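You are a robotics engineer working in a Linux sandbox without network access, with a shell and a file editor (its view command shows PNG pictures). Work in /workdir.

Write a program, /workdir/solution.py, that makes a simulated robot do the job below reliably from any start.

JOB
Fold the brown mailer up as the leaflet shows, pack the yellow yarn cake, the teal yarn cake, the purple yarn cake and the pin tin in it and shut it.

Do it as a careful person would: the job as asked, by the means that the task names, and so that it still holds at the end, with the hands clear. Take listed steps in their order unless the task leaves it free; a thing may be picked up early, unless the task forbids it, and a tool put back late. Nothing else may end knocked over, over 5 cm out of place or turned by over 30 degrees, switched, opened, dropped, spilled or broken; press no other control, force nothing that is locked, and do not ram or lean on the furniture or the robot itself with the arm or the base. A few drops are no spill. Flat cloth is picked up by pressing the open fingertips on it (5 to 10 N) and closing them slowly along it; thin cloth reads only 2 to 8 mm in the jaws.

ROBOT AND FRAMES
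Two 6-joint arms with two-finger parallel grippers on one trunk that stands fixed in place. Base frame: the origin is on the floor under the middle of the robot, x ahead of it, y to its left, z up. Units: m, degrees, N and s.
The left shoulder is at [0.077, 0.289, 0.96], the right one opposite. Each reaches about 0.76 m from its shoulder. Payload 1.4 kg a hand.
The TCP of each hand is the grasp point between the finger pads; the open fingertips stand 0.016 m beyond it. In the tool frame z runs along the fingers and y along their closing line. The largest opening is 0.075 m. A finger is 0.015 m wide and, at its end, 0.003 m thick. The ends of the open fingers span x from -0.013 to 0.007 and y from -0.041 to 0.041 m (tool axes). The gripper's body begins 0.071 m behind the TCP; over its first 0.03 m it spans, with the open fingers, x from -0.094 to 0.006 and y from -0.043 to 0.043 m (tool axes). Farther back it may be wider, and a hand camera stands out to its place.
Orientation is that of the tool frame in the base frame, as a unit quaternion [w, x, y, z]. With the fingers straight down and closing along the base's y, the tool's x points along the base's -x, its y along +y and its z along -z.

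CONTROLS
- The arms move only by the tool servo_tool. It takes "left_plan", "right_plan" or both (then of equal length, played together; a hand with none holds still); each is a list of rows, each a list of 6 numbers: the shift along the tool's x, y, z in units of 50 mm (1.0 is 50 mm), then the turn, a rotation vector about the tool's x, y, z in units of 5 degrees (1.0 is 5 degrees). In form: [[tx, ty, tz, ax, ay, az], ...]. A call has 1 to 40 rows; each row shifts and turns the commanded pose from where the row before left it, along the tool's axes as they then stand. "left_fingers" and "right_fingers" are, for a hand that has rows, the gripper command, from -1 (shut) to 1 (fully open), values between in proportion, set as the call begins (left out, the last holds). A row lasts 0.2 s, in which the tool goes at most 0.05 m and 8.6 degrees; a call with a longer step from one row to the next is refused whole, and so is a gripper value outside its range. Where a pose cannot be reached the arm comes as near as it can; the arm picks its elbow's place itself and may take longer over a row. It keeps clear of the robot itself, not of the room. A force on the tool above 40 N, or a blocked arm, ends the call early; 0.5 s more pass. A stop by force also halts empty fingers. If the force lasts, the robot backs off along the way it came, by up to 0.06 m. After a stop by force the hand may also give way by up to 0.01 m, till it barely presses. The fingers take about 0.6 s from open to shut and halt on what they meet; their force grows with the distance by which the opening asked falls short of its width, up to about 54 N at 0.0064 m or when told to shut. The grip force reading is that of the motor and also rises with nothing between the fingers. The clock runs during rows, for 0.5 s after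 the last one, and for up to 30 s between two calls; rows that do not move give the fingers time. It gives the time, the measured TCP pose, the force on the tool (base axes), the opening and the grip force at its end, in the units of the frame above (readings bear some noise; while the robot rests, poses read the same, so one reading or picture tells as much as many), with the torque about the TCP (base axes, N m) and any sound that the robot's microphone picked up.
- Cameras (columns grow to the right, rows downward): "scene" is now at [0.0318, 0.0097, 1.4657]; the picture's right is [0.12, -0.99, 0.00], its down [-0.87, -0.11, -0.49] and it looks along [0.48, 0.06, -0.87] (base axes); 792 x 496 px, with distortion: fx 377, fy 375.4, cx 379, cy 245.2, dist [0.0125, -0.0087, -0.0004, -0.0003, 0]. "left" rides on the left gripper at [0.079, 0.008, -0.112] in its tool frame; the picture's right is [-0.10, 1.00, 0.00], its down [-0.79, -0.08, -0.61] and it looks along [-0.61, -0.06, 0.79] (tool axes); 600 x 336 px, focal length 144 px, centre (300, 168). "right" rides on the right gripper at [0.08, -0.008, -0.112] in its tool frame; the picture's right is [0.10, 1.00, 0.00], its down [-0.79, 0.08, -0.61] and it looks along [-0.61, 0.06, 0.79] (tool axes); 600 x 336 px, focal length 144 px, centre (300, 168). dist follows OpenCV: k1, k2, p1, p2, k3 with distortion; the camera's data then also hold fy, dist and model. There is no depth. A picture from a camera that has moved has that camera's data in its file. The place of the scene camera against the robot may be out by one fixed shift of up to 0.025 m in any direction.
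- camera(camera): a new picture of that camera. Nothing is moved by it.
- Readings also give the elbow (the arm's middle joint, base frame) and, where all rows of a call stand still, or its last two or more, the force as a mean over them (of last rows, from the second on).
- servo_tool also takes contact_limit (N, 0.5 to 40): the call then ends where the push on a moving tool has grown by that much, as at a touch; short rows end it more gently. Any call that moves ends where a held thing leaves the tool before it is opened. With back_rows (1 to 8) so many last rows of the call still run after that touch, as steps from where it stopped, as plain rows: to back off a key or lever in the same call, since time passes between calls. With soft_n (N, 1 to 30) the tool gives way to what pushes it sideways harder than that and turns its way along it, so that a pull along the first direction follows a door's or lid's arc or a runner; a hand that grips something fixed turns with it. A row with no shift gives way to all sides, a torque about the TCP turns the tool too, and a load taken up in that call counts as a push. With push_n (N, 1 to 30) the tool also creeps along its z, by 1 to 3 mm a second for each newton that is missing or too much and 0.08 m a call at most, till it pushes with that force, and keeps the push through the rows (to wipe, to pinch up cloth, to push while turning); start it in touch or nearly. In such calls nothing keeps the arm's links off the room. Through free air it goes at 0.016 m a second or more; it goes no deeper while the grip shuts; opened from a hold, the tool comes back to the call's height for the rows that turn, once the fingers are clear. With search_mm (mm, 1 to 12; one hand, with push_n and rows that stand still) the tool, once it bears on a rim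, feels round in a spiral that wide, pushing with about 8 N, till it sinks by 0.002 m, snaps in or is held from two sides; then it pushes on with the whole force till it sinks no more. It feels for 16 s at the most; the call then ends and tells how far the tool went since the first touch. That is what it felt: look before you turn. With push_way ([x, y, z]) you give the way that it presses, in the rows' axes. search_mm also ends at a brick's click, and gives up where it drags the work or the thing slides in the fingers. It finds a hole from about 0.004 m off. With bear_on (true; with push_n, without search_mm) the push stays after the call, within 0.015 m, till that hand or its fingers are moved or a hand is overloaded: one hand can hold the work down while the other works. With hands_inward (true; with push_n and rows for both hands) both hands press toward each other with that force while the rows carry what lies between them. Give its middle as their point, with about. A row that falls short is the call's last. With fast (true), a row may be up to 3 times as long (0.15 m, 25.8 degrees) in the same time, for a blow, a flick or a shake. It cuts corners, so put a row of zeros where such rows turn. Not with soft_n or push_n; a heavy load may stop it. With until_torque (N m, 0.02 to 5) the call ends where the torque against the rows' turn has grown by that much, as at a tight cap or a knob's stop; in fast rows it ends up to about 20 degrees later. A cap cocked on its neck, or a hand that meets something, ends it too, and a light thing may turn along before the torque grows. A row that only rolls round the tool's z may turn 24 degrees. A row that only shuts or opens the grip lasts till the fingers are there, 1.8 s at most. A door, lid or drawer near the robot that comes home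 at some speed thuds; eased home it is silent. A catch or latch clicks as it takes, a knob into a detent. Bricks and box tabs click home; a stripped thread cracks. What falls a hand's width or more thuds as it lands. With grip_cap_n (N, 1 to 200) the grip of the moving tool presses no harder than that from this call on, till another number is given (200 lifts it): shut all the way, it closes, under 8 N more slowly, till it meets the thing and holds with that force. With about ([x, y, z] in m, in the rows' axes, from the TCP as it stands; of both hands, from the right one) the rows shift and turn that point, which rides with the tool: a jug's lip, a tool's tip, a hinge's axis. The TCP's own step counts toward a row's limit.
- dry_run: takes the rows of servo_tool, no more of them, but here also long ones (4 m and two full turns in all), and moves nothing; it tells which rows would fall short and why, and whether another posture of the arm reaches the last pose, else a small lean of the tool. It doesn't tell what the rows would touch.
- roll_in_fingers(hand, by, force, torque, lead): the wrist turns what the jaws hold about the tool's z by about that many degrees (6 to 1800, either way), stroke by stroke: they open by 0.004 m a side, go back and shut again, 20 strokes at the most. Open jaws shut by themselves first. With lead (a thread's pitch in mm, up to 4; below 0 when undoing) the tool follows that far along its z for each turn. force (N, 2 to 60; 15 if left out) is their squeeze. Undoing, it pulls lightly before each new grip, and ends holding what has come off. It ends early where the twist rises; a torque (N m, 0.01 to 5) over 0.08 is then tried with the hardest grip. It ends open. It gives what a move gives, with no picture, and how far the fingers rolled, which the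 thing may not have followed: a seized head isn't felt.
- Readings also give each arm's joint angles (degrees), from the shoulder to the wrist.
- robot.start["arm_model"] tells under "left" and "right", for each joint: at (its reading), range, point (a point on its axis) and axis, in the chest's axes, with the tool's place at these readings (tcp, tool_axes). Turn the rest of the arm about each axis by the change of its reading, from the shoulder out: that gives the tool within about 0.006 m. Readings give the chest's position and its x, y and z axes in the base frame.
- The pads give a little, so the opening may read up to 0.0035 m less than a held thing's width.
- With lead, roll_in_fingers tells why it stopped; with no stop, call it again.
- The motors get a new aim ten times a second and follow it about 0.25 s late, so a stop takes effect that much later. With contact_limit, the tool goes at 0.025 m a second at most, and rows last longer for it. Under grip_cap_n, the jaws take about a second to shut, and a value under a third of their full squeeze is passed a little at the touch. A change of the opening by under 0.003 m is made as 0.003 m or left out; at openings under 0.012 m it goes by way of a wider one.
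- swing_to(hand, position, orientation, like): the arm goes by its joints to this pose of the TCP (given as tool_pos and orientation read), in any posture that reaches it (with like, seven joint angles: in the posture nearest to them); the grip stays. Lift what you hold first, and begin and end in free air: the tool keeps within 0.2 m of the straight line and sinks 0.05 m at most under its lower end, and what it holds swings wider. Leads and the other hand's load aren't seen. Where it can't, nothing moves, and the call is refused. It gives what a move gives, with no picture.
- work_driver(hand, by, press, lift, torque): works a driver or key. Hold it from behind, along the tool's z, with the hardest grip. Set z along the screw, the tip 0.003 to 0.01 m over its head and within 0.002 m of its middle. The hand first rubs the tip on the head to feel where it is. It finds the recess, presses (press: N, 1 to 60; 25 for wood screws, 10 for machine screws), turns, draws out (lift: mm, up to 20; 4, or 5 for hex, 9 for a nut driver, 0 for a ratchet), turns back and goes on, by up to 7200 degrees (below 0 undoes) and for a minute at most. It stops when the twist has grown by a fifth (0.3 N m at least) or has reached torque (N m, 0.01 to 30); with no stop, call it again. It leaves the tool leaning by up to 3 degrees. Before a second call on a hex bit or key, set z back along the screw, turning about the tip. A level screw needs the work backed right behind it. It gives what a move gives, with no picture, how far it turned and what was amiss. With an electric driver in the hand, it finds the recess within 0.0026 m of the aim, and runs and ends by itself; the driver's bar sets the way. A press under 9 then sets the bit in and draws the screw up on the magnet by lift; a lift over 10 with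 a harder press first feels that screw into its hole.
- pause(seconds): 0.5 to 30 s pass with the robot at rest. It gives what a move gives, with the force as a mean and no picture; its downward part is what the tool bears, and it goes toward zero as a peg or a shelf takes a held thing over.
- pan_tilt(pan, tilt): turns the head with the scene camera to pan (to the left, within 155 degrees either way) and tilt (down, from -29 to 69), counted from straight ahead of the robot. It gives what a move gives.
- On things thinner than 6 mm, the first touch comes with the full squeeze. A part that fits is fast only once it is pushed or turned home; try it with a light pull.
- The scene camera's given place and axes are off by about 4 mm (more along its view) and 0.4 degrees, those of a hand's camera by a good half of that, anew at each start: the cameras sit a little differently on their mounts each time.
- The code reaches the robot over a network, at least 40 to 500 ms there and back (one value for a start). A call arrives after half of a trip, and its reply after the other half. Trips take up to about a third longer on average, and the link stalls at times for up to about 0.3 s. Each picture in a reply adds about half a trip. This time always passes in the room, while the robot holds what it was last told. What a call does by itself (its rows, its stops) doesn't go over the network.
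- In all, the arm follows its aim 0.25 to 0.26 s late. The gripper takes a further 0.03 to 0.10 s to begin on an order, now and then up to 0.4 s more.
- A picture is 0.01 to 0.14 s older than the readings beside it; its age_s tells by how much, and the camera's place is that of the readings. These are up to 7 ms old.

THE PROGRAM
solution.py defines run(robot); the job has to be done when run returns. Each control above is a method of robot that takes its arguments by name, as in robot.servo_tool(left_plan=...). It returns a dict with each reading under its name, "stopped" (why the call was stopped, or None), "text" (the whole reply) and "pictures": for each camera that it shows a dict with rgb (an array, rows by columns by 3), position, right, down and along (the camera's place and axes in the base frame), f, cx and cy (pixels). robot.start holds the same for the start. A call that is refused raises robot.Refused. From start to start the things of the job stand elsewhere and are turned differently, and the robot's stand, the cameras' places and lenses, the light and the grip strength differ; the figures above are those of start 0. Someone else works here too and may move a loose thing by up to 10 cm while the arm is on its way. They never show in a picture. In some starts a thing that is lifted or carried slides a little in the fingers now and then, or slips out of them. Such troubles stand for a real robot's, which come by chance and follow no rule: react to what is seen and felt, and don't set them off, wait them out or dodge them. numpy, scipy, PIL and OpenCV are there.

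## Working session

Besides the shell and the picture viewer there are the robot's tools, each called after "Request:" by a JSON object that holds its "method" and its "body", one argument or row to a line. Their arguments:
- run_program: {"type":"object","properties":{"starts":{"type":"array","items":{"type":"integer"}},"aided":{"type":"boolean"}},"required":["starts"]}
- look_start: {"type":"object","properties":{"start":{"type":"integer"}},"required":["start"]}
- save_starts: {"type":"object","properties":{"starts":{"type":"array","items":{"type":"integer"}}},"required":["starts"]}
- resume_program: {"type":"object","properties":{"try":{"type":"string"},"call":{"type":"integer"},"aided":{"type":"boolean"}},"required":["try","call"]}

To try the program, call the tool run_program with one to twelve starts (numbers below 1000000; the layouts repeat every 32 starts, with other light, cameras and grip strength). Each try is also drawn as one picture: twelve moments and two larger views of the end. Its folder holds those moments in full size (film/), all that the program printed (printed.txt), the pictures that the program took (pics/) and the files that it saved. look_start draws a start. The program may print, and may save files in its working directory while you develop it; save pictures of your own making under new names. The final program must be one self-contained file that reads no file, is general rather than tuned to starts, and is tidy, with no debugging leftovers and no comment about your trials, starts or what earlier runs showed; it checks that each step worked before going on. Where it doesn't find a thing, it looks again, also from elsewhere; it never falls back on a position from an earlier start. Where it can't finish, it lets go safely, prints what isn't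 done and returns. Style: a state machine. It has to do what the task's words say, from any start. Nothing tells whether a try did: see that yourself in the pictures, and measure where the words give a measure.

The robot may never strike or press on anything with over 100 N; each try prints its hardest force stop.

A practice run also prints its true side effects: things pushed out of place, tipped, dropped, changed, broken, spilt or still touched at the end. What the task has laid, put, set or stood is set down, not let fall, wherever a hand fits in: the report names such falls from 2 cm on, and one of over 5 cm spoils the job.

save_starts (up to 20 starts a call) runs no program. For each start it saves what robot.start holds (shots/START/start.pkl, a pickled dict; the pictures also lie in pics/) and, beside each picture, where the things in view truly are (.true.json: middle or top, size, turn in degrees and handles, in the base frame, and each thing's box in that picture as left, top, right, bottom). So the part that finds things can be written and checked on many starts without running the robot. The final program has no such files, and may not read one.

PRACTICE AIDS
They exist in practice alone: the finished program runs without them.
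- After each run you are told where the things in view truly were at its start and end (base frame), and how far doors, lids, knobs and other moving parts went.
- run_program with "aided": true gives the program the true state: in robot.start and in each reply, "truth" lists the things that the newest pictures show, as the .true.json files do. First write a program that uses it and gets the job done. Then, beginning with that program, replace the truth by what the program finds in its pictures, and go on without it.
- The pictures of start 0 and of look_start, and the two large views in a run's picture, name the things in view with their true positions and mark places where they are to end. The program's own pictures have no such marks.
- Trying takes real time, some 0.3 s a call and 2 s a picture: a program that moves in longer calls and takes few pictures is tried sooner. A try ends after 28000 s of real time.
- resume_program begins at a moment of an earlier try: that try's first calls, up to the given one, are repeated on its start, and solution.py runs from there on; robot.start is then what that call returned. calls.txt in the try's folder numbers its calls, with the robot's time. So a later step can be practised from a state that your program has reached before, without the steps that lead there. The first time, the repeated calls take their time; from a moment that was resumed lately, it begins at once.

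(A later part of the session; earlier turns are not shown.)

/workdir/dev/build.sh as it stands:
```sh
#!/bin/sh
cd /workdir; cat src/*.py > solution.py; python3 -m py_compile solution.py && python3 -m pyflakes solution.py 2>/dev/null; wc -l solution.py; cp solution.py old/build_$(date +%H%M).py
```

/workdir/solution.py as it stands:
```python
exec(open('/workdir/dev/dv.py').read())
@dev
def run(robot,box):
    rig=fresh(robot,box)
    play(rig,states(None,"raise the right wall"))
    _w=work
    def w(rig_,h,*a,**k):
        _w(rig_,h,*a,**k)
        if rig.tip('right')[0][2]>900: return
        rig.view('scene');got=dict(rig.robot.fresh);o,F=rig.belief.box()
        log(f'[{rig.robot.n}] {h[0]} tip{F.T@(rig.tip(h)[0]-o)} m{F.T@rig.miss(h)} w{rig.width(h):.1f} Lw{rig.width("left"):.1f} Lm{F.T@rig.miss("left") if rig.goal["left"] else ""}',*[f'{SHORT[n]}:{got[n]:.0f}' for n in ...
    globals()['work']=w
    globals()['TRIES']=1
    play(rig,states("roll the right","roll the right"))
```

Request:
{"method": "run_program", "body": {
  "starts": [523],
  "aided": true
}}

```text
start 523: the program ran to its end; ended at 941 s after 428 calls; force stops 0; side effects: none; picture: runs/157_start523/film.png
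truly, at the start (base frame, m): brown mailer middle [0.385, -0.04, 0.721], turned -139.0 degrees; yellow yarn cake middle [0.396, -0.382, 0.734], turned 116.0 degrees; brown mailer inside top [0.388, -0.043, 0.723], turned -139.0 degrees; teal yarn cake middle [0.467, -0.294, 0.734], turned 153.0 degrees; purple yarn cake middle [0.355, 0.219, 0.734], turned 116.0 degrees; pin tin middle [0.259, 0.143, 0.73], turned -126.0 degrees; brown mailer front wall middle [0.333, 0.02, 0.721], turned to 0.0 degrees (shut 90.0, open 0.0); brown mailer left front ear middle [0.423, 0.097, 0.721], turned to -0.0 degrees (shut 90.0, open 0.0); brown mailer left outer wall middle [0.48, 0.042, 0.721], turned to -0.0 degrees (shut 90.0, open 0.0); brown mailer right front ear middle [0.244, -0.058, 0.721], turned to -0.0 degrees (shut 90.0, open 0.0); brown mailer left wall top middle [0.502, 0.061, 0.721], turned to 0.0 degrees (shut 90.0, open 0.0); brown mailer left inner wall middle [0.524, 0.081, 0.721], turned to 0.0 degrees (shut 90.0, open 0.0); brown mailer right outer wall middle [0.291, -0.122, 0.721], turned to -0.0 degrees (shut 90.0, open 0.0); brown mailer right inner wall middle [0.246, -0.161, 0.721], turned to 0.0 degrees (shut 90.0, open 0.0); brown mailer right wall top middle [0.268, -0.142, 0.721], turned to 0.0 degrees (shut 90.0, open 0.0); brown mailer back wall middle [0.438, -0.101, 0.721], turned to -0.0 degrees (shut 90.0, open 0.0)
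truly, at the end (base frame, m): brown mailer middle [0.389, -0.028, 0.721], turned -88.0 degrees; yellow yarn cake middle [0.396, -0.382, 0.734], turned 116.0 degrees; brown mailer inside top [0.393, -0.028, 0.723], turned -88.0 degrees; teal yarn cake middle [0.468, -0.398, 0.734], turned 153.0 degrees; purple yarn cake middle [0.272, 0.215, 0.734], turned 86.0 degrees; pin tin middle [0.264, 0.287, 0.73], turned -126.0 degrees; brown mailer left inner wall middle [0.383, 0.124, 0.786], turned to 21.4 degrees (shut 90.0, open 0.0); brown mailer right lid wing middle [0.441, -0.132, 0.828], turned to 12.8 degrees (shut 90.0, open 0.0); brown mailer right wall top middle [0.392, -0.123, 0.774], turned to 92.4 degrees (shut 90.0, open 0.0); brown mailer left wall top middle [0.384, 0.111, 0.76], turned to 1.2 degrees (shut 90.0, open 0.0); brown mailer right outer wall middle [0.392, -0.127, 0.748], turned to 89.5 degrees (shut 90.0, open 0.0); brown mailer right inner wall middle [0.392, -0.12, 0.748], turned to 86.8 degrees (shut 90.0, open 0.0); brown mailer left lid wing middle [0.437, 0.08, 0.828], turned to 0.0 degrees (shut 90.0, open 0.0); brown mailer right back ear middle [0.422, -0.122, 0.746], turned to 89.5 degrees (shut 90.0, open 0.0); brown mailer left outer wall middle [0.384, 0.089, 0.74], turned to 42.9 degrees (shut 90.0, open 0.0); brown mailer left front ear middle [0.354, 0.065, 0.747], turned to 91.9 degrees (shut 90.0, open 0.0)
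truly, parts that move: brown mailer front wall turns from 90 (shut) to 0 (open) degrees: 0 at the start, 0 to 146 on the way, 88 at the end; brown mailer left front ear turns from 90 (shut) to 0 (open) degrees: -0 at the start, -12 to 157.7 on the way, 91.9 at the end; brown mailer left outer wall turns from 90 (shut) to 0 (open) degrees: -0 at the start, -0.2 to 82.6 on the way, 42.9 at the end; brown mailer right front ear turns from 90 (shut) to 0 (open) degrees: -0 at the start, -27.1 to 150.3 on the way, 89.4 at the end; brown mailer left wall top turns from 90 (shut) to 0 (open) degrees: 0 at the start, -0.1 to 6.8 on the way, 1.2 at the end; brown mailer left inner wall turns from 90 (shut) to 0 (open) degrees: 0 at the start, 0 to 44.2 on the way, 21.4 at the end; brown mailer right outer wall turns from 90 (shut) to 0 (open) degrees: -0 at the start, -0.1 to 90.5 on the way, 89.5 at the end; brown mailer right inner wall turns from 90 (shut) to 0 (open) degrees: 0 at the start, 0 to 111.4 on the way, 86.8 at the end
Could not gauge the arms at the work place: the fingers did not get hold of the teal yarn cake
The mailer is folded, packed and shut.
The mailer is folded, packed and shut.
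END call 428
```

```bash
cd /workdir; cut -c1-220 runs/157_start523/log.txt | tail -75; sed -n 1,34p src/f_fold.py
```

```text
  [130] box[375. -24.  -3.] e[-1.   4.1  0.9]
  [157] box[375. -24.  -3.] e[-0.9  4.2  0.8]
  [158] box[375. -24.  -3.] e[-0.9  4.2  0.8]
[159] t295 >> lift the lid's edge
   pry 42.2:7 42.2:7 41.3:1
  [174] box[374. -24.  -3.] e[-0.7  5.1  1. ] Rw:?/14
  [174] close True Rw:14.8/14
  [175] box[374. -24.  -3.] e[-0.7  5.2  0.9]
[175] t329 >> lift the right edge
   pry 50.6:14 50.6:14 48.5:2
  [190] box[374. -23.  -3.] e[-0.6  4.8  0.9] Ri:20/18
  [190] close True Ri:20.3/20
  [191] box[374. -23.  -3.] e[-0.5  4.8  0.9]
[191] t360 >> lift the left edge
   pry 49.9:12 49.9:11 48.5:2
  [205] box[374. -24.  -3.] e[-0.8  4.7  0.9] Li:20/14
  [205] close True Li:20.0/19
  [206] box[374. -24.  -3.] e[-0.8  4.7  0.9] Li:20/18
[206] t392 >> lift the front edge
  [218] box[377. -24.  -2.] e[-1.6  5.1  0.9] front:?/23
  [219] box[377. -24.  -2.] e[-1.3  5.   0.9] Rfe:0/3
[219] t437 >> raise the back wall
  [242] box[375. -23.  -3.] e[-1.6  5.3  1.1] Rw:17/17 back:?/76 lid:?/3
  [243] box[375. -23.  -3.] e[-1.7  5.3  1. ]
  [243] slide [373.3 -17.7  -2. ] [390. -20.   0.]
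  [252] box[390. -26.  -1.] e[-1.2  5.2  0.5]
[252] t530 >> raise the front wall
  [274] box[391. -26.  -1.] e[-3.5  5.2  0.9] Lfe:-12/-5 Lw:0/-3 Rfe:-12/-5 front:?/77 back:?/72 Lo:?/4 Lbe:?/-3
  [275] box[391. -26.  -1.] e[-3.3  5.2  0.9]
[275] t585 >> fold the right ears in
  [283] box[391. -26.  -1.] e[-2.8  5.1  1.1] front:86/86 back:74/72 Lo:0/1 Lfe:-12/-3 Lbe:-1/0 tuck:?/-3 Ri:?/21
  [301] box[391. -25.  -1.] e[-2.4  5.3  1. ] Lfe:-12/-5 Rfe:88/90 Rbe:83/86 front:?/75 back:?/68
  [302] box[391. -25.  -1.] e[-2.6  5.   1.1] Lo:0/4
[302] t662 >> fold the left ears in
  [308] box[390. -24.  -1.] e[-2.8  4.3  1.4] front:86/86 back:70/67 Rw:17/14 tuck:?/-0 Lbe:?/-3
  [326] box[391. -25.   0.] e[-1.9  5.2  0.5] Lfe:92/90 front:?/76 Lbe:?/82
  [327] box[391. -25.   0.] e[-1.9  5.2  0.5]
[327] t738 >> raise the left wall
  [333] box[391. -25.   0.] e[-1.9  5.3  0.5] front:87/87
  [346] box[392. -25.   0.] e[-1.8  4.7  0.6] Lo:45/45 Li:22/21 Rw:17/17 front:?/76
  [347] box[392. -25.   0.] e[-1.9  4.6  0.7] Lw:?/-1
[347] t789 >> raise the right wall
  [353] box[392. -22.   1.] e[-1.7  4.6  0.8] front:86/87 lid:-1/0 Lbe:84/82 tuck:?/-3
  [366] box[392. -22.   0.] e[-1.9  4.9  1.4] Ro:50/51 Ri:22/21 front:?/75
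The mailer is folded, packed and shut.
  [367] box[392. -22.   0.] e[-1.8  5.   1.4]
[367] t842 >> roll the right wall over
  [375] box[394. -19.   1.] e[-2.   4.7  1. ] back:84/81 lid:-1/3 Lbe:90/90
[377] r tip[   0.6 -185.2   85.6] m[-0.6  0.4  0.5] w39.8 Lw2.6 Lm[ 2.6 -1.1  3.2] Ro:50 Rr:1 Ri:22 back:84 Lbe:90 [394. -19.   1.] 0 0
[379] r tip[  -1.2 -185.4   26.7] m[ 1.2  0.6 -0.6] w39.8 Lw2.6 Lm[ 2.8 -1.3  3.3] Ro:50 Rr:1 Ri:22 Rfe:88 Lbe:90 [394. -19.   1.] 0 0
[381] r tip[  -0.7 -168.4   46.5] m[ 0.7 -3.3 -5.2] w39.8 Lw2.6 Lm[ 2.8 -1.3  3.5] Ro:50 Rr:1 Ri:22 Rfe:88 Lbe:90 [394. -19.   1.] 0 0
[383] r tip[  -1.4 -148.7   59.7] m[ 1.4 -4.9 -5. ] w39.8 Lw2.6 Lm[ 2.9 -1.4  3.6] Ro:60 Rr:1 Ri:22 Rfe:88 Lbe:90 [394. -19.   1.] 0 0
[385] r tip[  -2.5 -126.2   67.6] m[ 2.5 -5.3 -5. ] w39.8 Lw2.6 Lm[ 3.  -1.5  3.7] Ro:77 Rr:1 Ri:22 Rfe:88 Lbe:90 [394. -19.   1.] 0 0
[387] r tip[  -7.4 -105.6   64.3] m[ 7.4 -7.9  0.1] w39.8 Lw2.6 Lm[ 3.1 -1.6  3.8] Ro:90 Rr:5 Ri:27 Rfe:90 Rbe:90 Lbe:90 [394. -19.   1.] 0 0
[389] r tip[ -9.1 -97.9  60.5] m[ 9.1 -6.9  1.9] w39.8 Lw2.6 Lm[ 3.3 -1.9  4. ] Ro:90 Rr:15 Ri:41 Rfe:90 Rbe:90 Lbe:91 [393. -18.   0.] 0 0
[391] r tip[ -8.9 -94.7  54.7] m[ 8.9 -3.4  3.6] w39.8 Lw2.6 Lm[ 3.4 -1.9  4.1] Ro:90 Rr:38 Ri:43 Rfe:90 Rbe:90 Lbe:91 [393. -18.   0.] 0 0
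[393] r tip[ -8.3 -94.8  48.8] m[ 8.3 -0.4  4.4] w40.1 Lw2.6 Lm[ 3.5 -1.9  4.2] Ro:90 Rr:62 Ri:43 Rfe:90 Rbe:90 Lbe:91 [393. -18.   0.] 0 0
[395] l tip[23.  94.5 30. ] m[4.6 0.5 2.9] w2.6 Lw2.6 Lm[4.6 0.5 2.9] Ro:89 Rr:67 Ri:41 Rfe:89 Rbe:90 Lbe:90 [392. -18.   1.] 0 0
[397] r tip[ -7.8 -96.4  42.7] m[7.8 3.9 5.5] w34.3 Lw2.6 Lm[4.5 0.5 2.8] Ro:87 Rr:81 Ri:52 Rfe:89 Rbe:89 Lbe:90 [392. -18.   1.] 0 0
[399] r tip[ -4.9 -94.3  38.6] m[4.9 4.6 3.5] w27.6 Lw2.6 Lm[4.8 0.8 2.8] Ro:87 Rr:80 Ri:65 Rfe:89 Rbe:89 Lbe:90 [392. -18.   1.] 0 0
[401] r tip[ -3.4 -94.5  35.9] m[3.4 4.6 0.5] w17.5 Lw2.6 Lm[5.2 1.3 3. ] Ro:88 Rr:78 Ri:83 Rfe:89 Rbe:89 Lbe:90 [392. -19.   2.] 0 0
[403] r tip[ -3.4 -95.8  35.6] m[ 3.4  1.  -0. ] w8.4 Lw2.6 Lm[5.1 0.7 2.9] Ro:90 Rr:69 Ri:111 Rfe:90 Rbe:90 Lbe:89 [392. -19.   2.] 0 0
   ![408] None ['heard: click, click']
[409] r tip[  -4.1 -101.8   32.3] m[ 4.1  1.2 -0.1] w19.9 Lw29.5 Lm[ 0.7 -3.5 -1.1] Ro:90 Rr:94 Ri:87 Rfe:90 Rbe:90 front:86 back:91 Rw:13 [393. -19.   2.] 0 2
[411] r tip[  -3.6 -105.4   33. ] m[3.6 5.8 0.1] w19.9 Lw29.5 Lm[ 0.5 -3.6 -1.3] Ro:90 Rr:94 Ri:87 Rfe:90 Rbe:90 front:87 back:91 Rw:13 [391. -26.   3.] 0 2
[413] r tip[  -1.4 -101.3   34.4] m[ 1.4  2.7 -0.7] w30.0 Lw29.5 Lm[ 0.3 -3.6 -1.5] Ro:90 Rr:92 Ri:87 Rfe:89 Rbe:90 front:88 back:91 Rw:13 [390. -29.   3.] 0 2
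[415] r tip[  -6.6 -101.7   30.6] m[6.6 6.9 5. ] w21.1 Lw29.5 Lm[-0.  -3.8 -1.8] Ro:90 Rr:92 Ri:87 Rfe:89 Rbe:90 front:88 back:91 Rw:13 [390. -27.   3.] 0 2
[417] r tip[  -7.4 -101.9   30.1] m[7.4 7.1 5.5] w8.9 Lw29.5 Lm[-0.4 -3.9 -2.1] Ro:90 Rr:92 Ri:89 Rfe:90 Rbe:90 front:88 back:91 Rw:13 [390. -26.   2.] 0 2
[419] r tip[  -6.1 -103.4   27.6] m[6.1 2.7 4.7] w22.3 Lw29.5 Lm[-0.8 -3.9 -2.1] Ro:90 Rr:94 Ri:87 Rfe:90 Rbe:90 front:88 back:91 Rw:13 [393. -20.   3.] 0 2
[421] r tip[  -7.3 -106.9   27.7] m[7.3 7.3 5.4] w22.6 Lw29.5 Lm[-0.9 -4.  -2.1] Ro:90 Rr:94 Ri:87 Rfe:90 Rbe:90 front:88 back:91 Rw:13 [391. -26.   2.] 0 2
[423] r tip[  -2.4 -100.5   33.1] m[2.4 1.9 0.7] w30.5 Lw29.5 Lm[-1.1 -4.  -2.3] Ro:90 Rr:92 Ri:87 Rfe:89 Rbe:90 front:88 back:91 Rw:13 [389. -28.   2.] 0 2
[425] r tip[  2.3 -95.6  37.6] m[-2.3  0.8 -2. ] w33.6 Lw29.5 Lm[-1.2 -4.1 -2.4] Ro:90 Rr:92 Ri:87 Rfe:89 Rbe:90 front:88 back:91 Rw:13 [389. -28.   2.] 0 2
  [428] box[389. -28.   2.] e[-2.   4.7  0.8] Lo:43/45 Ro:90/90 Rr:92/86 Ri:87/90 Rbe:90/90 Rw:13/14 front:?/91 back:?/89 Lbe:?/82
The mailer is folded, packed and shut.
END call 428


# ---------------------------------------------------------------- folding the tray

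STOP = 140  # a crease that is held here for some seconds springs back to about square
STIFF = {"front": 3.1, "back": 3.1, "lid": 2.8, "tuck": 2.6, "ear": 0.8, "wing": 1.1}  # N mm for a degree


def spring(stiffness, angle, rest=0):
    """The torque (N mm) with which a crease resists at this angle: it yields beyond some ten degrees."""
    return stiffness * max(0, min(angle - rest, 0.42 * angle + 6))


def bend(angles, name, angle, x, y, axes, rest=0, extra=0, opening=0, finger=None):
    """The aim at which a fingertip, on the outside of a panel at (x, y), holds its crease at this angle."""
    frame, shift = panel_frames({**angles, name: angle})[name]
    _, point, axis, _ = PANELS[name]
    radius = np.linalg.norm(np.cross(vec(x, y, CARD / 2) - point, axis))
    force = spring(STIFF[name.split()[-1]], angle, rest) / radius + extra
    return *touching(frame @ vec(x, y, 0) + shift, -frame[:, 2], axes, opening, finger), force * frame[:, 2]


def check_crease(rig, name, least, *guesses):
    """Look how far a crease stays folded; it has to be at least so far."""
    angle = look(rig, *({name: guess} for guess in guesses))[name]
    if angle < least:
        raise Failure(f"the {name} stands at {angle:.0f} degrees only")


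def look_held(rig, held):
    """Find the mailer while a hand holds these creases at these angles; they spring back afterwards."""
    shape = dict(rig.shape)
    look(rig, held, spread=2)
    rig.shape = shape
```

```bash
cd /workdir; sh dev/build.sh; cmp solution.py old/solution_1253.py && echo same
```

```text
2102 solution.py
same
```

Request:
{"method": "run_program", "body": {
  "starts": [544,546,551,565,574,585,603]
}}

```text
start 544: the program ran to its end; ended at 1351 s after 658 calls; force stops 0; side effects: none; picture: runs/158_start544/film.png
truly, at the start (base frame, m): brown mailer middle [0.44, -0.056, 0.721], turned -93.0 degrees; yellow yarn cake middle [0.592, -0.327, 0.734], turned -111.0 degrees; brown mailer inside top [0.444, -0.056, 0.723], turned -93.0 degrees; teal yarn cake middle [0.4, -0.329, 0.734], turned 134.0 degrees; purple yarn cake middle [0.432, 0.37, 0.734], turned -30.0 degrees; pin tin middle [0.512, 0.217, 0.73], turned 164.0 degrees; brown mailer right inner wall middle [0.429, -0.239, 0.721], turned to 0.0 degrees (shut 90.0, open 0.0); leaflet middle [0.709, 0.335, 0.853], turned -93.0 degrees; brown mailer right wall top middle [0.431, -0.21, 0.721], turned to 0.0 degrees (shut 90.0, open 0.0); brown mailer right front ear middle [0.354, -0.169, 0.721], turned to -0.0 degrees (shut 90.0, open 0.0); brown mailer left inner wall middle [0.451, 0.128, 0.721], turned to 0.0 degrees (shut 90.0, open 0.0)
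truly, at the end (base frame, m): brown mailer middle [0.399, -0.012, 0.721], turned -90.0 degrees; teal yarn cake middle [0.416, -0.031, 0.737], turned -148.0 degrees; pin tin middle [0.398, 0.008, 0.733], turned 128.0 degrees; brown mailer right wall top middle [0.399, -0.107, 0.775], turned to 89.5 degrees (shut 90.0, open 0.0); brown mailer right front ear middle [0.368, -0.107, 0.747], turned to 89.5 degrees (shut 90.0, open 0.0); brown mailer right outer wall middle [0.399, -0.111, 0.748], turned to 89.5 degrees (shut 90.0, open 0.0); brown mailer left wall top middle [0.4, 0.083, 0.774], turned to 92.4 degrees (shut 90.0, open 0.0); brown mailer right inner wall middle [0.399, -0.104, 0.749], turned to 89.7 degrees (shut 90.0, open 0.0); brown mailer right lid wing middle [0.399, -0.098, 0.753], turned to 94.9 degrees (shut 90.0, open 0.0); brown mailer left outer wall middle [0.4, 0.086, 0.748], turned to 89.5 degrees (shut 90.0, open 0.0); brown mailer left inner wall middle [0.4, 0.079, 0.748], turned to 86.8 degrees (shut 90.0, open 0.0); brown mailer left lid wing middle [0.4, 0.074, 0.753], turned to 91.8 degrees (shut 90.0, open 0.0)
truly, parts that move: brown mailer right inner wall turns from 90 (shut) to 0 (open) degrees: 0 at the start, 0 to 98.9 on the way, 89.7 at the end; brown mailer right wall top turns from 90 (shut) to 0 (open) degrees: 0 at the start, -1.2 to 98.3 on the way, 89.5 at the end; brown mailer right front ear turns from 90 (shut) to 0 (open) degrees: -0 at the start, -25.3 to 160.9 on the way, 89.5 at the end; brown mailer left inner wall turns from 90 (shut) to 0 (open) degrees: 0 at the start, 0 to 99.2 on the way, 86.8 at the end; brown mailer right outer wall turns from 90 (shut) to 0 (open) degrees: -0 at the start, -0.1 to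 90.6 on the way, 89.5 at the end; brown mailer right back ear turns from 90 (shut) to 0 (open) degrees: 0 at the start, -5.1 to 144.1 on the way, 89.5 at the end; brown mailer left front ear turns from 90 (shut) to 0 (open) degrees: -0 at the start, -10.8 to 155 on the way, 89.5 at the end; brown mailer left wall top turns from 90 (shut) to 0 (open) degrees: 0 at the start, -0.2 to 98.2 on the way, 92.4 at the end
The mailer is folded, packed and shut.

start 546: the program ran to its end; ended at 1386 s after 695 calls; force stops 0; side effects: none; picture: runs/158_start546/film.png
truly, at the start (base frame, m): brown mailer middle [0.289, -0.013, 0.721], turned -100.0 degrees; yellow yarn cake middle [0.304, -0.301, 0.734], turned -123.0 degrees; brown mailer inside top [0.293, -0.014, 0.723], turned -100.0 degrees; teal yarn cake middle [0.386, -0.252, 0.734], turned -30.0 degrees; purple yarn cake middle [0.269, 0.266, 0.734], turned -45.0 degrees; pin tin middle [0.348, 0.351, 0.73], turned 68.0 degrees; brown mailer left inner wall middle [0.322, 0.168, 0.721], turned to 0.0 degrees (shut 90.0, open 0.0); brown mailer left wall top middle [0.316, 0.139, 0.721], turned to 0.0 degrees (shut 90.0, open 0.0); brown mailer left outer wall middle [0.311, 0.11, 0.721], turned to -0.0 degrees (shut 90.0, open 0.0); brown mailer left back ear middle [0.388, 0.089, 0.721], turned to 0.0 degrees (shut 90.0, open 0.0); brown mailer left front ear middle [0.232, 0.117, 0.721], turned to -0.0 degrees (shut 90.0, open 0.0); brown mailer left lid wing middle [0.466, 0.063, 0.721], turned to 0.0 degrees (shut 90.0, open 0.0); brown mailer right outer wall middle [0.267, -0.136, 0.721], turned to -0.0 degrees (shut 90.0, open 0.0); brown mailer right back ear middle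 [0.346, -0.144, 0.721], turned to 0.0 degrees (shut 90.0, open 0.0); brown mailer right wall top middle [0.262, -0.166, 0.721], turned to 0.0 degrees (shut 90.0, open 0.0); brown mailer right inner wall middle [0.256, -0.195, 0.721], turned to 0.0 degrees (shut 90.0, open 0.0)
truly, at the end (base frame, m): brown mailer middle [0.407, -0.016, 0.721], turned -88.0 degrees; teal yarn cake middle [0.408, -0.072, 0.737], turned 18.0 degrees; purple yarn cake middle [0.423, -0.032, 0.737], turned -55.0 degrees; brown mailer right wall top middle [0.41, -0.111, 0.775], turned to 89.0 degrees (shut 90.0, open 0.0); leaflet middle [0.61, 0.446, 0.853], turned -83.0 degrees; brown mailer right outer wall middle [0.41, -0.114, 0.748], turned to 89.5 degrees (shut 90.0, open 0.0); brown mailer right inner wall middle [0.409, -0.107, 0.749], turned to 90.2 degrees (shut 90.0, open 0.0); brown mailer left wall top middle [0.404, 0.079, 0.774], turned to 92.3 degrees (shut 90.0, open 0.0); brown mailer left outer wall middle [0.404, 0.083, 0.748], turned to 89.5 degrees (shut 90.0, open 0.0); brown mailer left inner wall middle [0.405, 0.076, 0.748], turned to 86.9 degrees (shut 90.0, open 0.0); brown mailer front wall middle [0.353, -0.017, 0.748], turned to 89.4 degrees (shut 90.0, open 0.0)
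truly, parts that move: brown mailer left inner wall turns from 90 (shut) to 0 (open) degrees: 0 at the start, 0 to 88.4 on the way, 86.9 at the end; brown mailer left wall top turns from 90 (shut) to 0 (open) degrees: 0 at the start, -0.3 to 96.8 on the way, 92.3 at the end; brown mailer left outer wall turns from 90 (shut) to 0 (open) degrees: -0 at the start, -0.1 to 90.5 on the way, 89.5 at the end; brown mailer left back ear turns from 90 (shut) to 0 (open) degrees: 0 at the start, -1 to 142 on the way, 89.5 at the end; brown mailer left front ear turns from 90 (shut) to 0 (open) degrees: -0 at the start, -11.1 to 159 on the way, 89.5 at the end; brown mailer left lid wing turns from 90 (shut) to 0 (open) degrees: 0 at the start, 0 to 154.3 on the way, 91.5 at the end; brown mailer right outer wall turns from 90 (shut) to 0 (open) degrees: -0 at the start, -0.1 to 90.7 on the way, 89.5 at the end; brown mailer right back ear turns from 90 (shut) to 0 (open) degrees: 0 at the start, -7.5 to 145.1 on the way, 89.5 at the end
Could not raise the back wall: the back stands at 48 degrees only
The mailer is folded, packed and shut.

start 551: the program ran to its end; ended at 1472 s after 698 calls; force stops 0; side effects: none; picture: runs/158_start551/film.png
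truly, at the start (base frame, m): brown mailer middle [0.476, -0.074, 0.721], turned -90.0 degrees; yellow yarn cake middle [0.349, -0.329, 0.734], turned -144.0 degrees; brown mailer inside top [0.48, -0.074, 0.723], turned -90.0 degrees; teal yarn cake middle [0.609, -0.269, 0.734], turned 103.0 degrees; purple yarn cake middle [0.399, 0.268, 0.734], turned -127.0 degrees; pin tin middle [0.329, 0.351, 0.73], turned 127.0 degrees; brown mailer right front ear middle [0.397, -0.193, 0.721], turned to -0.0 degrees (shut 90.0, open 0.0); brown mailer front wall middle [0.396, -0.074, 0.721], turned to 0.0 degrees (shut 90.0, open 0.0); brown mailer right outer wall middle [0.476, -0.199, 0.721], turned to -0.0 degrees (shut 90.0, open 0.0); brown mailer right wall top middle [0.476, -0.229, 0.721], turned to 0.0 degrees (shut 90.0, open 0.0); brown mailer right inner wall middle [0.476, -0.258, 0.721], turned to 0.0 degrees (shut 90.0, open 0.0); brown mailer right back ear middle [0.555, -0.193, 0.721], turned to 0.0 degrees (shut 90.0, open 0.0); brown mailer left front ear middle [0.397, 0.044, 0.721], turned to -0.0 degrees (shut 90.0, open 0.0); brown mailer back wall middle [0.557, -0.074, 0.721], turned to -0.0 degrees (shut 90.0, open 0.0); brown mailer left inner wall middle [0.476, 0.11, 0.721], turned to 0.0 degrees (shut 90.0, open 0.0); brown mailer left wall top middle [0.476, 0.081, 0.721], turned to 0.0 degrees (shut 90.0, open 0.0)
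truly, at the end (base frame, m): brown mailer middle [0.402, -0.016, 0.721], turned -89.0 degrees; yellow yarn cake middle [0.421, -0.033, 0.737], turned 169.0 degrees; teal yarn cake middle [0.399, -0.074, 0.737], turned 148.0 degrees; purple yarn cake middle [0.395, 0.004, 0.737], turned -169.0 degrees; brown mailer right wall top middle [0.403, -0.111, 0.774], turned to 90.9 degrees (shut 90.0, open 0.0); brown mailer right front ear middle [0.372, -0.111, 0.747], turned to 89.5 degrees (shut 90.0, open 0.0); brown mailer right outer wall middle [0.403, -0.114, 0.748], turned to 89.5 degrees (shut 90.0, open 0.0); brown mailer right inner wall middle [0.403, -0.107, 0.748], turned to 88.4 degrees (shut 90.0, open 0.0); brown mailer right lid wing middle [0.403, -0.101, 0.753], turned to 95.4 degrees (shut 90.0, open 0.0); brown mailer left wall top middle [0.4, 0.08, 0.774], turned to 92.1 degrees (shut 90.0, open 0.0); brown mailer left outer wall middle [0.4, 0.083, 0.748], turned to 89.5 degrees (shut 90.0, open 0.0); brown mailer left inner wall middle [0.4, 0.076, 0.748], turned to 87.2 degrees (shut 90.0, open 0.0); brown mailer left lid wing middle [0.401, 0.071, 0.753], turned to 90.3 degrees (shut 90.0, open 0.0); brown mailer front wall middle [0.347, -0.016, 0.748], turned to 89.4 degrees (shut 90.0, open 0.0); brown mailer tuck flap middle [0.35, -0.016, 0.747], turned to 88.1 degrees (shut 90.0, open 0.0)
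truly, parts that move: brown mailer right front ear turns from 90 (shut) to 0 (open) degrees: -0 at the start, -10.6 to 155.6 on the way, 89.5 at the end; brown mailer front wall turns from 90 (shut) to 0 (open) degrees: 0 at the start, 0 to 139.8 on the way, 89.4 at the end; brown mailer right outer wall turns from 90 (shut) to 0 (open) degrees: -0 at the start, -0.1 to 92 on the way, 89.5 at the end; brown mailer right wall top turns from 90 (shut) to 0 (open) degrees: 0 at the start, -0.2 to 94.1 on the way, 90.9 at the end; brown mailer right inner wall turns from 90 (shut) to 0 (open) degrees: 0 at the start, 0 to 98.9 on the way, 88.4 at the end; brown mailer right back ear turns from 90 (shut) to 0 (open) degrees: 0 at the start, -5.8 to 144.2 on the way, 89.5 at the end; brown mailer left front ear turns from 90 (shut) to 0 (open) degrees: -0 at the start, -0.7 to 157.5 on the way, 89.5 at the end; brown mailer back wall turns from 90 (shut) to 0 (open) degrees: -0 at the start, -0.6 to 137.5 on the way, 91.1 at the end
The mailer is folded, packed and shut.

start 565: the program ran to its end; ended at 1669 s after 678 calls; force stops 0; side effects: none; picture: runs/158_start565/film.png
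truly, at the start (base frame, m): brown mailer middle [0.438, -0.264, 0.721], turned -15.0 degrees; yellow yarn cake middle [0.37, -0.434, 0.734], turned 167.0 degrees; brown mailer inside top [0.439, -0.26, 0.723], turned -15.0 degrees; teal yarn cake middle [0.576, -0.459, 0.734], turned 64.0 degrees; purple yarn cake middle [0.356, 0.023, 0.734], turned -97.0 degrees; pin tin middle [0.33, 0.092, 0.73], turned -118.0 degrees; brown mailer left lid wing middle [0.378, -0.081, 0.721], turned to 0.0 degrees (shut 90.0, open 0.0); brown mailer left front ear middle [0.303, -0.309, 0.721], turned to -0.0 degrees (shut 90.0, open 0.0); brown mailer left back ear middle [0.345, -0.157, 0.721], turned to 0.0 degrees (shut 90.0, open 0.0); brown mailer front wall middle [0.417, -0.342, 0.721], turned to 0.0 degrees (shut 90.0, open 0.0); brown mailer left outer wall middle [0.318, -0.231, 0.721], turned to -0.0 degrees (shut 90.0, open 0.0); brown mailer left wall top middle [0.289, -0.224, 0.721], turned to -0.0 degrees (shut 90.0, open 0.0); brown mailer left inner wall middle [0.261, -0.216, 0.721], turned to -0.0 degrees (shut 90.0, open 0.0); brown mailer lid middle [0.48, -0.11, 0.721], turned to -0.0 degrees (shut 90.0, open 0.0); brown mailer tuck flap middle [0.5, -0.038, 0.721], turned to -0.0 degrees (shut 90.0, open 0.0); brown mailer back wall middle [0.46, -0.186, 0.721], turned to -0.0 degrees (shut 90.0, open 0.0)
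truly, at the end (base frame, m): yellow yarn cake middle [0.426, -0.028, 0.737], turned -141.0 degrees; purple yarn cake middle [0.406, 0.01, 0.737], turned -140.0 degrees; brown mailer right wall top middle [0.408, -0.108, 0.775], turned to 89.1 degrees (shut 90.0, open 0.0); brown mailer right outer wall middle [0.408, -0.112, 0.748], turned to 89.5 degrees (shut 90.0, open 0.0); brown mailer right inner wall middle [0.408, -0.104, 0.749], turned to 90.1 degrees (shut 90.0, open 0.0); brown mailer left wall top middle [0.407, 0.082, 0.774], turned to 92.2 degrees (shut 90.0, open 0.0); brown mailer left outer wall middle [0.407, 0.086, 0.748], turned to 89.5 degrees (shut 90.0, open 0.0); brown mailer left inner wall middle [0.407, 0.078, 0.748], turned to 87.0 degrees (shut 90.0, open 0.0)
truly, parts that move: brown mailer left lid wing turns from 90 (shut) to 0 (open) degrees: 0 at the start, 0 to 162.3 on the way, 96 at the end; brown mailer left front ear turns from 90 (shut) to 0 (open) degrees: -0 at the start, -9.5 to 156.8 on the way, 89.5 at the end; brown mailer left back ear turns from 90 (shut) to 0 (open) degrees: 0 at the start, -1.1 to 146.5 on the way, 89.5 at the end; brown mailer front wall turns from 90 (shut) to 0 (open) degrees: 0 at the start, 0 to 144.6 on the way, 89.4 at the end; brown mailer left outer wall turns from 90 (shut) to 0 (open) degrees: -0 at the start, -0.1 to 90.5 on the way, 89.5 at the end; brown mailer left wall top turns from 90 (shut) to 0 (open) degrees: -0 at the start, -0.5 to 98.3 on the way, 92.2 at the end; brown mailer left inner wall turns from 90 (shut) to 0 (open) degrees: -0 at the start, -0 to 95.7 on the way, 87 at the end; brown mailer lid turns from 90 (shut) to 0 (open) degrees: -0 at the start, -34.6 to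 91.5 on the way, 91.5 at the end
The mailer is folded, packed and shut.

start 574: the program ran to its end; ended at 1493 s after 715 calls; force stops 0; side effects: none; picture: runs/158_start574/film.png
truly, at the start (base frame, m): brown mailer middle [0.464, 0.081, 0.721], turned -155.0 degrees; yellow yarn cake middle [0.362, -0.243, 0.734], turned 76.0 degrees; brown mailer inside top [0.466, 0.078, 0.723], turned -155.0 degrees; teal yarn cake middle [0.362, -0.164, 0.734], turned -148.0 degrees; purple yarn cake middle [0.381, 0.408, 0.734], turned -62.0 degrees; pin tin middle [0.46, 0.396, 0.73], turned 178.0 degrees; brown mailer right inner wall middle [0.296, 0.005, 0.721], turned to 0.0 degrees (shut 90.0, open 0.0); brown mailer right wall top middle [0.323, 0.017, 0.721], turned to 0.0 degrees (shut 90.0, open 0.0); brown mailer right outer wall middle [0.35, 0.029, 0.721], turned to -0.0 degrees (shut 90.0, open 0.0); brown mailer right back ear middle [0.389, -0.04, 0.721], turned to 0.0 degrees (shut 90.0, open 0.0); brown mailer right front ear middle [0.323, 0.104, 0.721], turned to -0.0 degrees (shut 90.0, open 0.0); brown mailer front wall middle [0.431, 0.154, 0.721], turned to 0.0 degrees (shut 90.0, open 0.0); brown mailer right lid wing middle [0.434, -0.109, 0.721], turned to 0.0 degrees (shut 90.0, open 0.0); brown mailer left front ear middle [0.539, 0.203, 0.721], turned to -0.0 degrees (shut 90.0, open 0.0); brown mailer back wall middle [0.498, 0.008, 0.721], turned to -0.0 degrees (shut 90.0, open 0.0); brown mailer left outer wall middle [0.578, 0.133, 0.721], turned to -0.0 degrees (shut 90.0, open 0.0)
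truly, at the end (base frame, m): brown mailer middle [0.402, -0.02, 0.721], turned -91.0 degrees; yellow yarn cake middle [0.419, -0.035, 0.737], turned 13.0 degrees; teal yarn cake middle [0.398, -0.072, 0.737], turned 165.0 degrees; brown mailer right wall top middle [0.401, -0.115, 0.775], turned to 89.2 degrees (shut 90.0, open 0.0); brown mailer right outer wall middle [0.401, -0.118, 0.748], turned to 89.5 degrees (shut 90.0, open 0.0); brown mailer right inner wall middle [0.401, -0.111, 0.749], turned to 90.0 degrees (shut 90.0, open 0.0); brown mailer right lid wing middle [0.401, -0.106, 0.753], turned to 92.8 degrees (shut 90.0, open 0.0); brown mailer left wall top middle [0.402, 0.076, 0.774], turned to 92.5 degrees (shut 90.0, open 0.0); brown mailer left outer wall middle [0.402, 0.079, 0.748], turned to 89.5 degrees (shut 90.0, open 0.0); brown mailer left inner wall middle [0.402, 0.072, 0.748], turned to 86.7 degrees (shut 90.0, open 0.0); brown mailer left lid wing middle [0.403, 0.067, 0.753], turned to 91.9 degrees (shut 90.0, open 0.0); leaflet middle [0.666, 0.464, 0.853], turned -74.0 degrees; brown mailer front wall middle [0.347, -0.019, 0.748], turned to 89.4 degrees (shut 90.0, open 0.0); brown mailer lid middle [0.402, -0.02, 0.772], turned to 91.5 degrees (shut 90.0, open 0.0); brown mailer tuck flap middle [0.35, -0.019, 0.747], turned to 88.0 degrees (shut 90.0, open 0.0)
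truly, parts that move: brown mailer right inner wall turns from 90 (shut) to 0 (open) degrees: 0 at the start, 0 to 97.1 on the way, 90 at the end; brown mailer right wall top turns from 90 (shut) to 0 (open) degrees: 0 at the start, -0.2 to 98 on the way, 89.2 at the end; brown mailer right outer wall turns from 90 (shut) to 0 (open) degrees: -0 at the start, -0.1 to 90.6 on the way, 89.5 at the end; brown mailer right back ear turns from 90 (shut) to 0 (open) degrees: 0 at the start, -6.3 to 143.4 on the way, 89.5 at the end; brown mailer right front ear turns from 90 (shut) to 0 (open) degrees: -0 at the start, -27.3 to 158.5 on the way, 89.5 at the end; brown mailer front wall turns from 90 (shut) to 0 (open) degrees: 0 at the start, 0 to 146 on the way, 89.4 at the end; brown mailer right lid wing turns from 90 (shut) to 0 (open) degrees: 0 at the start, 0 to 156.1 on the way, 92.8 at the end; brown mailer left front ear turns from 90 (shut) to 0 (open) degrees: -0 at the start, -12.1 to 156.1 on the way, 89.5 at the end
Could not gauge the arms at the work place: the fingers did not get hold of the teal yarn cake
The mailer is folded, packed and shut.

start 585: the program ran to its end; ended at 1840 s after 762 calls; force stops 0; side effects: none; picture: runs/158_start585/film.png
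truly, at the start (base frame, m): brown mailer middle [0.499, 0.0, 0.721], turned 14.0 degrees; yellow yarn cake middle [0.557, -0.168, 0.734], turned 151.0 degrees; brown mailer inside top [0.498, 0.004, 0.723], turned 14.0 degrees; teal yarn cake middle [0.421, -0.301, 0.734], turned 135.0 degrees; purple yarn cake middle [0.379, 0.399, 0.734], turned -29.0 degrees; pin tin middle [0.532, 0.352, 0.73], turned -47.0 degrees; brown mailer left lid wing middle [0.357, 0.13, 0.721], turned to 0.0 degrees (shut 90.0, open 0.0); brown mailer tuck flap middle [0.443, 0.228, 0.721], turned to -0.0 degrees (shut 90.0, open 0.0); brown mailer lid middle [0.461, 0.155, 0.721], turned to -0.0 degrees (shut 90.0, open 0.0); brown mailer left back ear middle [0.365, 0.048, 0.721], turned to 0.0 degrees (shut 90.0, open 0.0); brown mailer left inner wall middle [0.32, -0.044, 0.721], turned to 0.0 degrees (shut 90.0, open 0.0); brown mailer back wall middle [0.479, 0.078, 0.721], turned to -0.0 degrees (shut 90.0, open 0.0); brown mailer left wall top middle [0.348, -0.037, 0.721], turned to 0.0 degrees (shut 90.0, open 0.0); brown mailer left outer wall middle [0.377, -0.03, 0.721], turned to -0.0 degrees (shut 90.0, open 0.0); brown mailer left front ear middle [0.403, -0.105, 0.721], turned to -0.0 degrees (shut 90.0, open 0.0); brown mailer right lid wing middle [0.563, 0.181, 0.721], turned to 0.0 degrees (shut 90.0, open 0.0)
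truly, at the end (base frame, m): brown mailer middle [0.455, -0.035, 0.721], turned -90.0 degrees; yellow yarn cake middle [0.452, -0.094, 0.737], turned 104.0 degrees; brown mailer inside top [0.459, -0.035, 0.723], turned -90.0 degrees; teal yarn cake middle [0.474, -0.053, 0.737], turned 58.0 degrees; pin tin middle [0.45, -0.013, 0.733], turned -91.0 degrees; brown mailer right lid wing middle [0.453, -0.12, 0.79], turned to 95.2 degrees (shut 90.0, open 0.0); brown mailer right wall top middle [0.455, -0.13, 0.775], turned to 89.4 degrees (shut 90.0, open 0.0); brown mailer right outer wall middle [0.455, -0.133, 0.748], turned to 89.5 degrees (shut 90.0, open 0.0); brown mailer right inner wall middle [0.455, -0.126, 0.749], turned to 89.8 degrees (shut 90.0, open 0.0); brown mailer tuck flap middle [0.401, -0.034, 0.827], turned to 56.2 degrees (shut 90.0, open 0.0); brown mailer left lid wing middle [0.453, 0.052, 0.79], turned to 92.3 degrees (shut 90.0, open 0.0); brown mailer left wall top middle [0.455, 0.061, 0.774], turned to 92.1 degrees (shut 90.0, open 0.0); brown mailer left outer wall middle [0.455, 0.064, 0.748], turned to 89.5 degrees (shut 90.0, open 0.0); brown mailer left inner wall middle [0.455, 0.057, 0.748], turned to 87.1 degrees (shut 90.0, open 0.0)
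truly, parts that move: brown mailer left lid wing turns from 90 (shut) to 0 (open) degrees: 0 at the start, 0 to 155.1 on the way, 92.3 at the end; brown mailer tuck flap turns from 90 (shut) to 0 (open) degrees: -0 at the start, -1.6 to 124.4 on the way, 56.2 at the end; brown mailer lid turns from 90 (shut) to 0 (open) degrees: -0 at the start, -33.7 to 86.4 on the way, 53.1 at the end; brown mailer left back ear turns from 90 (shut) to 0 (open) degrees: 0 at the start, -1 to 144.8 on the way, 89.5 at the end; brown mailer left inner wall turns from 90 (shut) to 0 (open) degrees: 0 at the start, 0 to 88.2 on the way, 87.1 at the end; brown mailer back wall turns from 90 (shut) to 0 (open) degrees: -0 at the start, -0.7 to 138 on the way, 91.2 at the end; brown mailer left wall top turns from 90 (shut) to 0 (open) degrees: 0 at the start, -0.3 to 98.4 on the way, 92.1 at the end; brown mailer left outer wall turns from 90 (shut) to 0 (open) degrees: -0 at the start, -0.1 to 90.5 on the way, 89.5 at the end
Could not tuck the lid in: stopped in row 2 (left hand): the arm was blocked (hand on something outside); the commanded pose is now the measured one
Could not tuck the lid in: the tuck flap did not go in behind the front wall
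Could not tuck the lid in: the lid hangs too low for the fingers to roll its tuck flap under
Could not tuck the lid in: the lid hangs too low for the fingers to roll its tuck flap under
Not done: tuck the lid in; press the lid shut

start 603: the program ran to its end; ended at 1680 s after 733 calls; force stops 0; side effects: none; picture: runs/158_start603/film.png
truly, at the start (base frame, m): brown mailer middle [0.338, -0.255, 0.721], turned -4.0 degrees; yellow yarn cake middle [0.248, -0.402, 0.734], turned 93.0 degrees; brown mailer inside top [0.338, -0.251, 0.723], turned -4.0 degrees; teal yarn cake middle [0.417, -0.399, 0.734], turned 148.0 degrees; purple yarn cake middle [0.363, 0.317, 0.734], turned -102.0 degrees; pin tin middle [0.351, 0.064, 0.73], turned -78.0 degrees; brown mailer front wall middle [0.332, -0.335, 0.721], turned to 0.0 degrees (shut 90.0, open 0.0); brown mailer left front ear middle [0.214, -0.325, 0.721], turned to -0.0 degrees (shut 90.0, open 0.0); leaflet middle [0.595, 0.308, 0.853], turned -92.0 degrees; brown mailer right front ear middle [0.45, -0.343, 0.721], turned to -0.0 degrees (shut 90.0, open 0.0); brown mailer left outer wall middle [0.213, -0.246, 0.721], turned to -0.0 degrees (shut 90.0, open 0.0); brown mailer right outer wall middle [0.462, -0.265, 0.721], turned to -0.0 degrees (shut 90.0, open 0.0); brown mailer back wall middle [0.344, -0.175, 0.721], turned to -0.0 degrees (shut 90.0, open 0.0); brown mailer left wall top middle [0.183, -0.243, 0.721], turned to -0.0 degrees (shut 90.0, open 0.0); brown mailer right wall top middle [0.492, -0.267, 0.721], turned to 0.0 degrees (shut 90.0, open 0.0); brown mailer left inner wall middle [0.154, -0.241, 0.721], turned to -0.0 degrees (shut 90.0, open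 0.0)
truly, at the end (base frame, m): brown mailer middle [0.414, -0.015, 0.721], turned -90.0 degrees; yellow yarn cake middle [0.412, -0.075, 0.737], turned 107.0 degrees; teal yarn cake middle [0.432, -0.037, 0.737], turned -166.0 degrees; pin tin middle [0.415, 0.003, 0.733], turned -118.0 degrees; leaflet middle [0.595, 0.308, 0.853], turned -92.0 degrees; brown mailer right wall top middle [0.414, -0.11, 0.775], turned to 88.8 degrees (shut 90.0, open 0.0); brown mailer right outer wall middle [0.414, -0.113, 0.748], turned to 89.5 degrees (shut 90.0, open 0.0); brown mailer right inner wall middle [0.414, -0.106, 0.749], turned to 90.4 degrees (shut 90.0, open 0.0); brown mailer left wall top middle [0.414, 0.08, 0.774], turned to 92.2 degrees (shut 90.0, open 0.0); brown mailer left outer wall middle [0.414, 0.084, 0.748], turned to 89.5 degrees (shut 90.0, open 0.0); brown mailer left inner wall middle [0.414, 0.077, 0.748], turned to 87.0 degrees (shut 90.0, open 0.0); brown mailer left lid wing middle [0.414, 0.071, 0.753], turned to 93.3 degrees (shut 90.0, open 0.0)
truly, parts that move: brown mailer front wall turns from 90 (shut) to 0 (open) degrees: 0 at the start, 0 to 142.5 on the way, 89.4 at the end; brown mailer left front ear turns from 90 (shut) to 0 (open) degrees: -0 at the start, -17.7 to 156.8 on the way, 89.5 at the end; brown mailer right front ear turns from 90 (shut) to 0 (open) degrees: -0 at the start, -17.7 to 158.6 on the way, 89.5 at the end; brown mailer left outer wall turns from 90 (shut) to 0 (open) degrees: -0 at the start, -0.1 to 90.5 on the way, 89.5 at the end; brown mailer right outer wall turns from 90 (shut) to 0 (open) degrees: -0 at the start, -0.2 to 91.3 on the way, 89.5 at the end; brown mailer back wall turns from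 90 (shut) to 0 (open) degrees: -0 at the start, -0.6 to 136.9 on the way, 91 at the end; brown mailer left wall top turns from 90 (shut) to 0 (open) degrees: -0 at the start, -0.2 to 98.3 on the way, 92.2 at the end; brown mailer right wall top turns from 90 (shut) to 0 (open) degrees: 0 at the start, -0.3 to 97.9 on the way, 88.8 at the end
The mailer is folded, packed and shut.
```

```bash
cd /workdir; python3 - <<'E'
import cv2,numpy as np,glob
rows=[]
for r in ['156_start520','156_start527','156_start531','156_start537','158_start544','158_start546','158_start551','158_start565','158_start574','158_start585','158_start603']:
    P=sorted(glob.glob(f'runs/{r}/pics/*.png'))
    sc=[p for p in P if 'scene' in p];hd=[p for p in P if 'scene' not in p]
    # the scene picture that follows the first side view before the lid goes down
    side=[p for p in hd][-2] if '585' not in r else hd[-5]
    before=[p for p in sc if p<side][-1]
    def crop(p,box):
        im=cv2.imread(p);x0,y0,x1,y1=box;return cv2.resize(im[y0:y1,x0:x1],(300,220),interpolation=cv2.INTER_CUBIC)
    t=np.hstack([crop(before,(310,165,490,297)),crop(sc[-1],(310,165,490,297)),crop(hd[-1],(150,40,450,260)) if 0 else cv2.resize(cv2.imread(hd[-1]),(393,220))])
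    cv2.putText(t,r[-3:],(5,20),0,.7,(0,0,255),2);rows.append(t)
rows.append(rows[-1]*0)
cv2.imwrite('pics/ends.png',np.hstack([np.vstack(rows[:6]),np.vstack(rows[6:])]))
E
```

```text
(no output)
```

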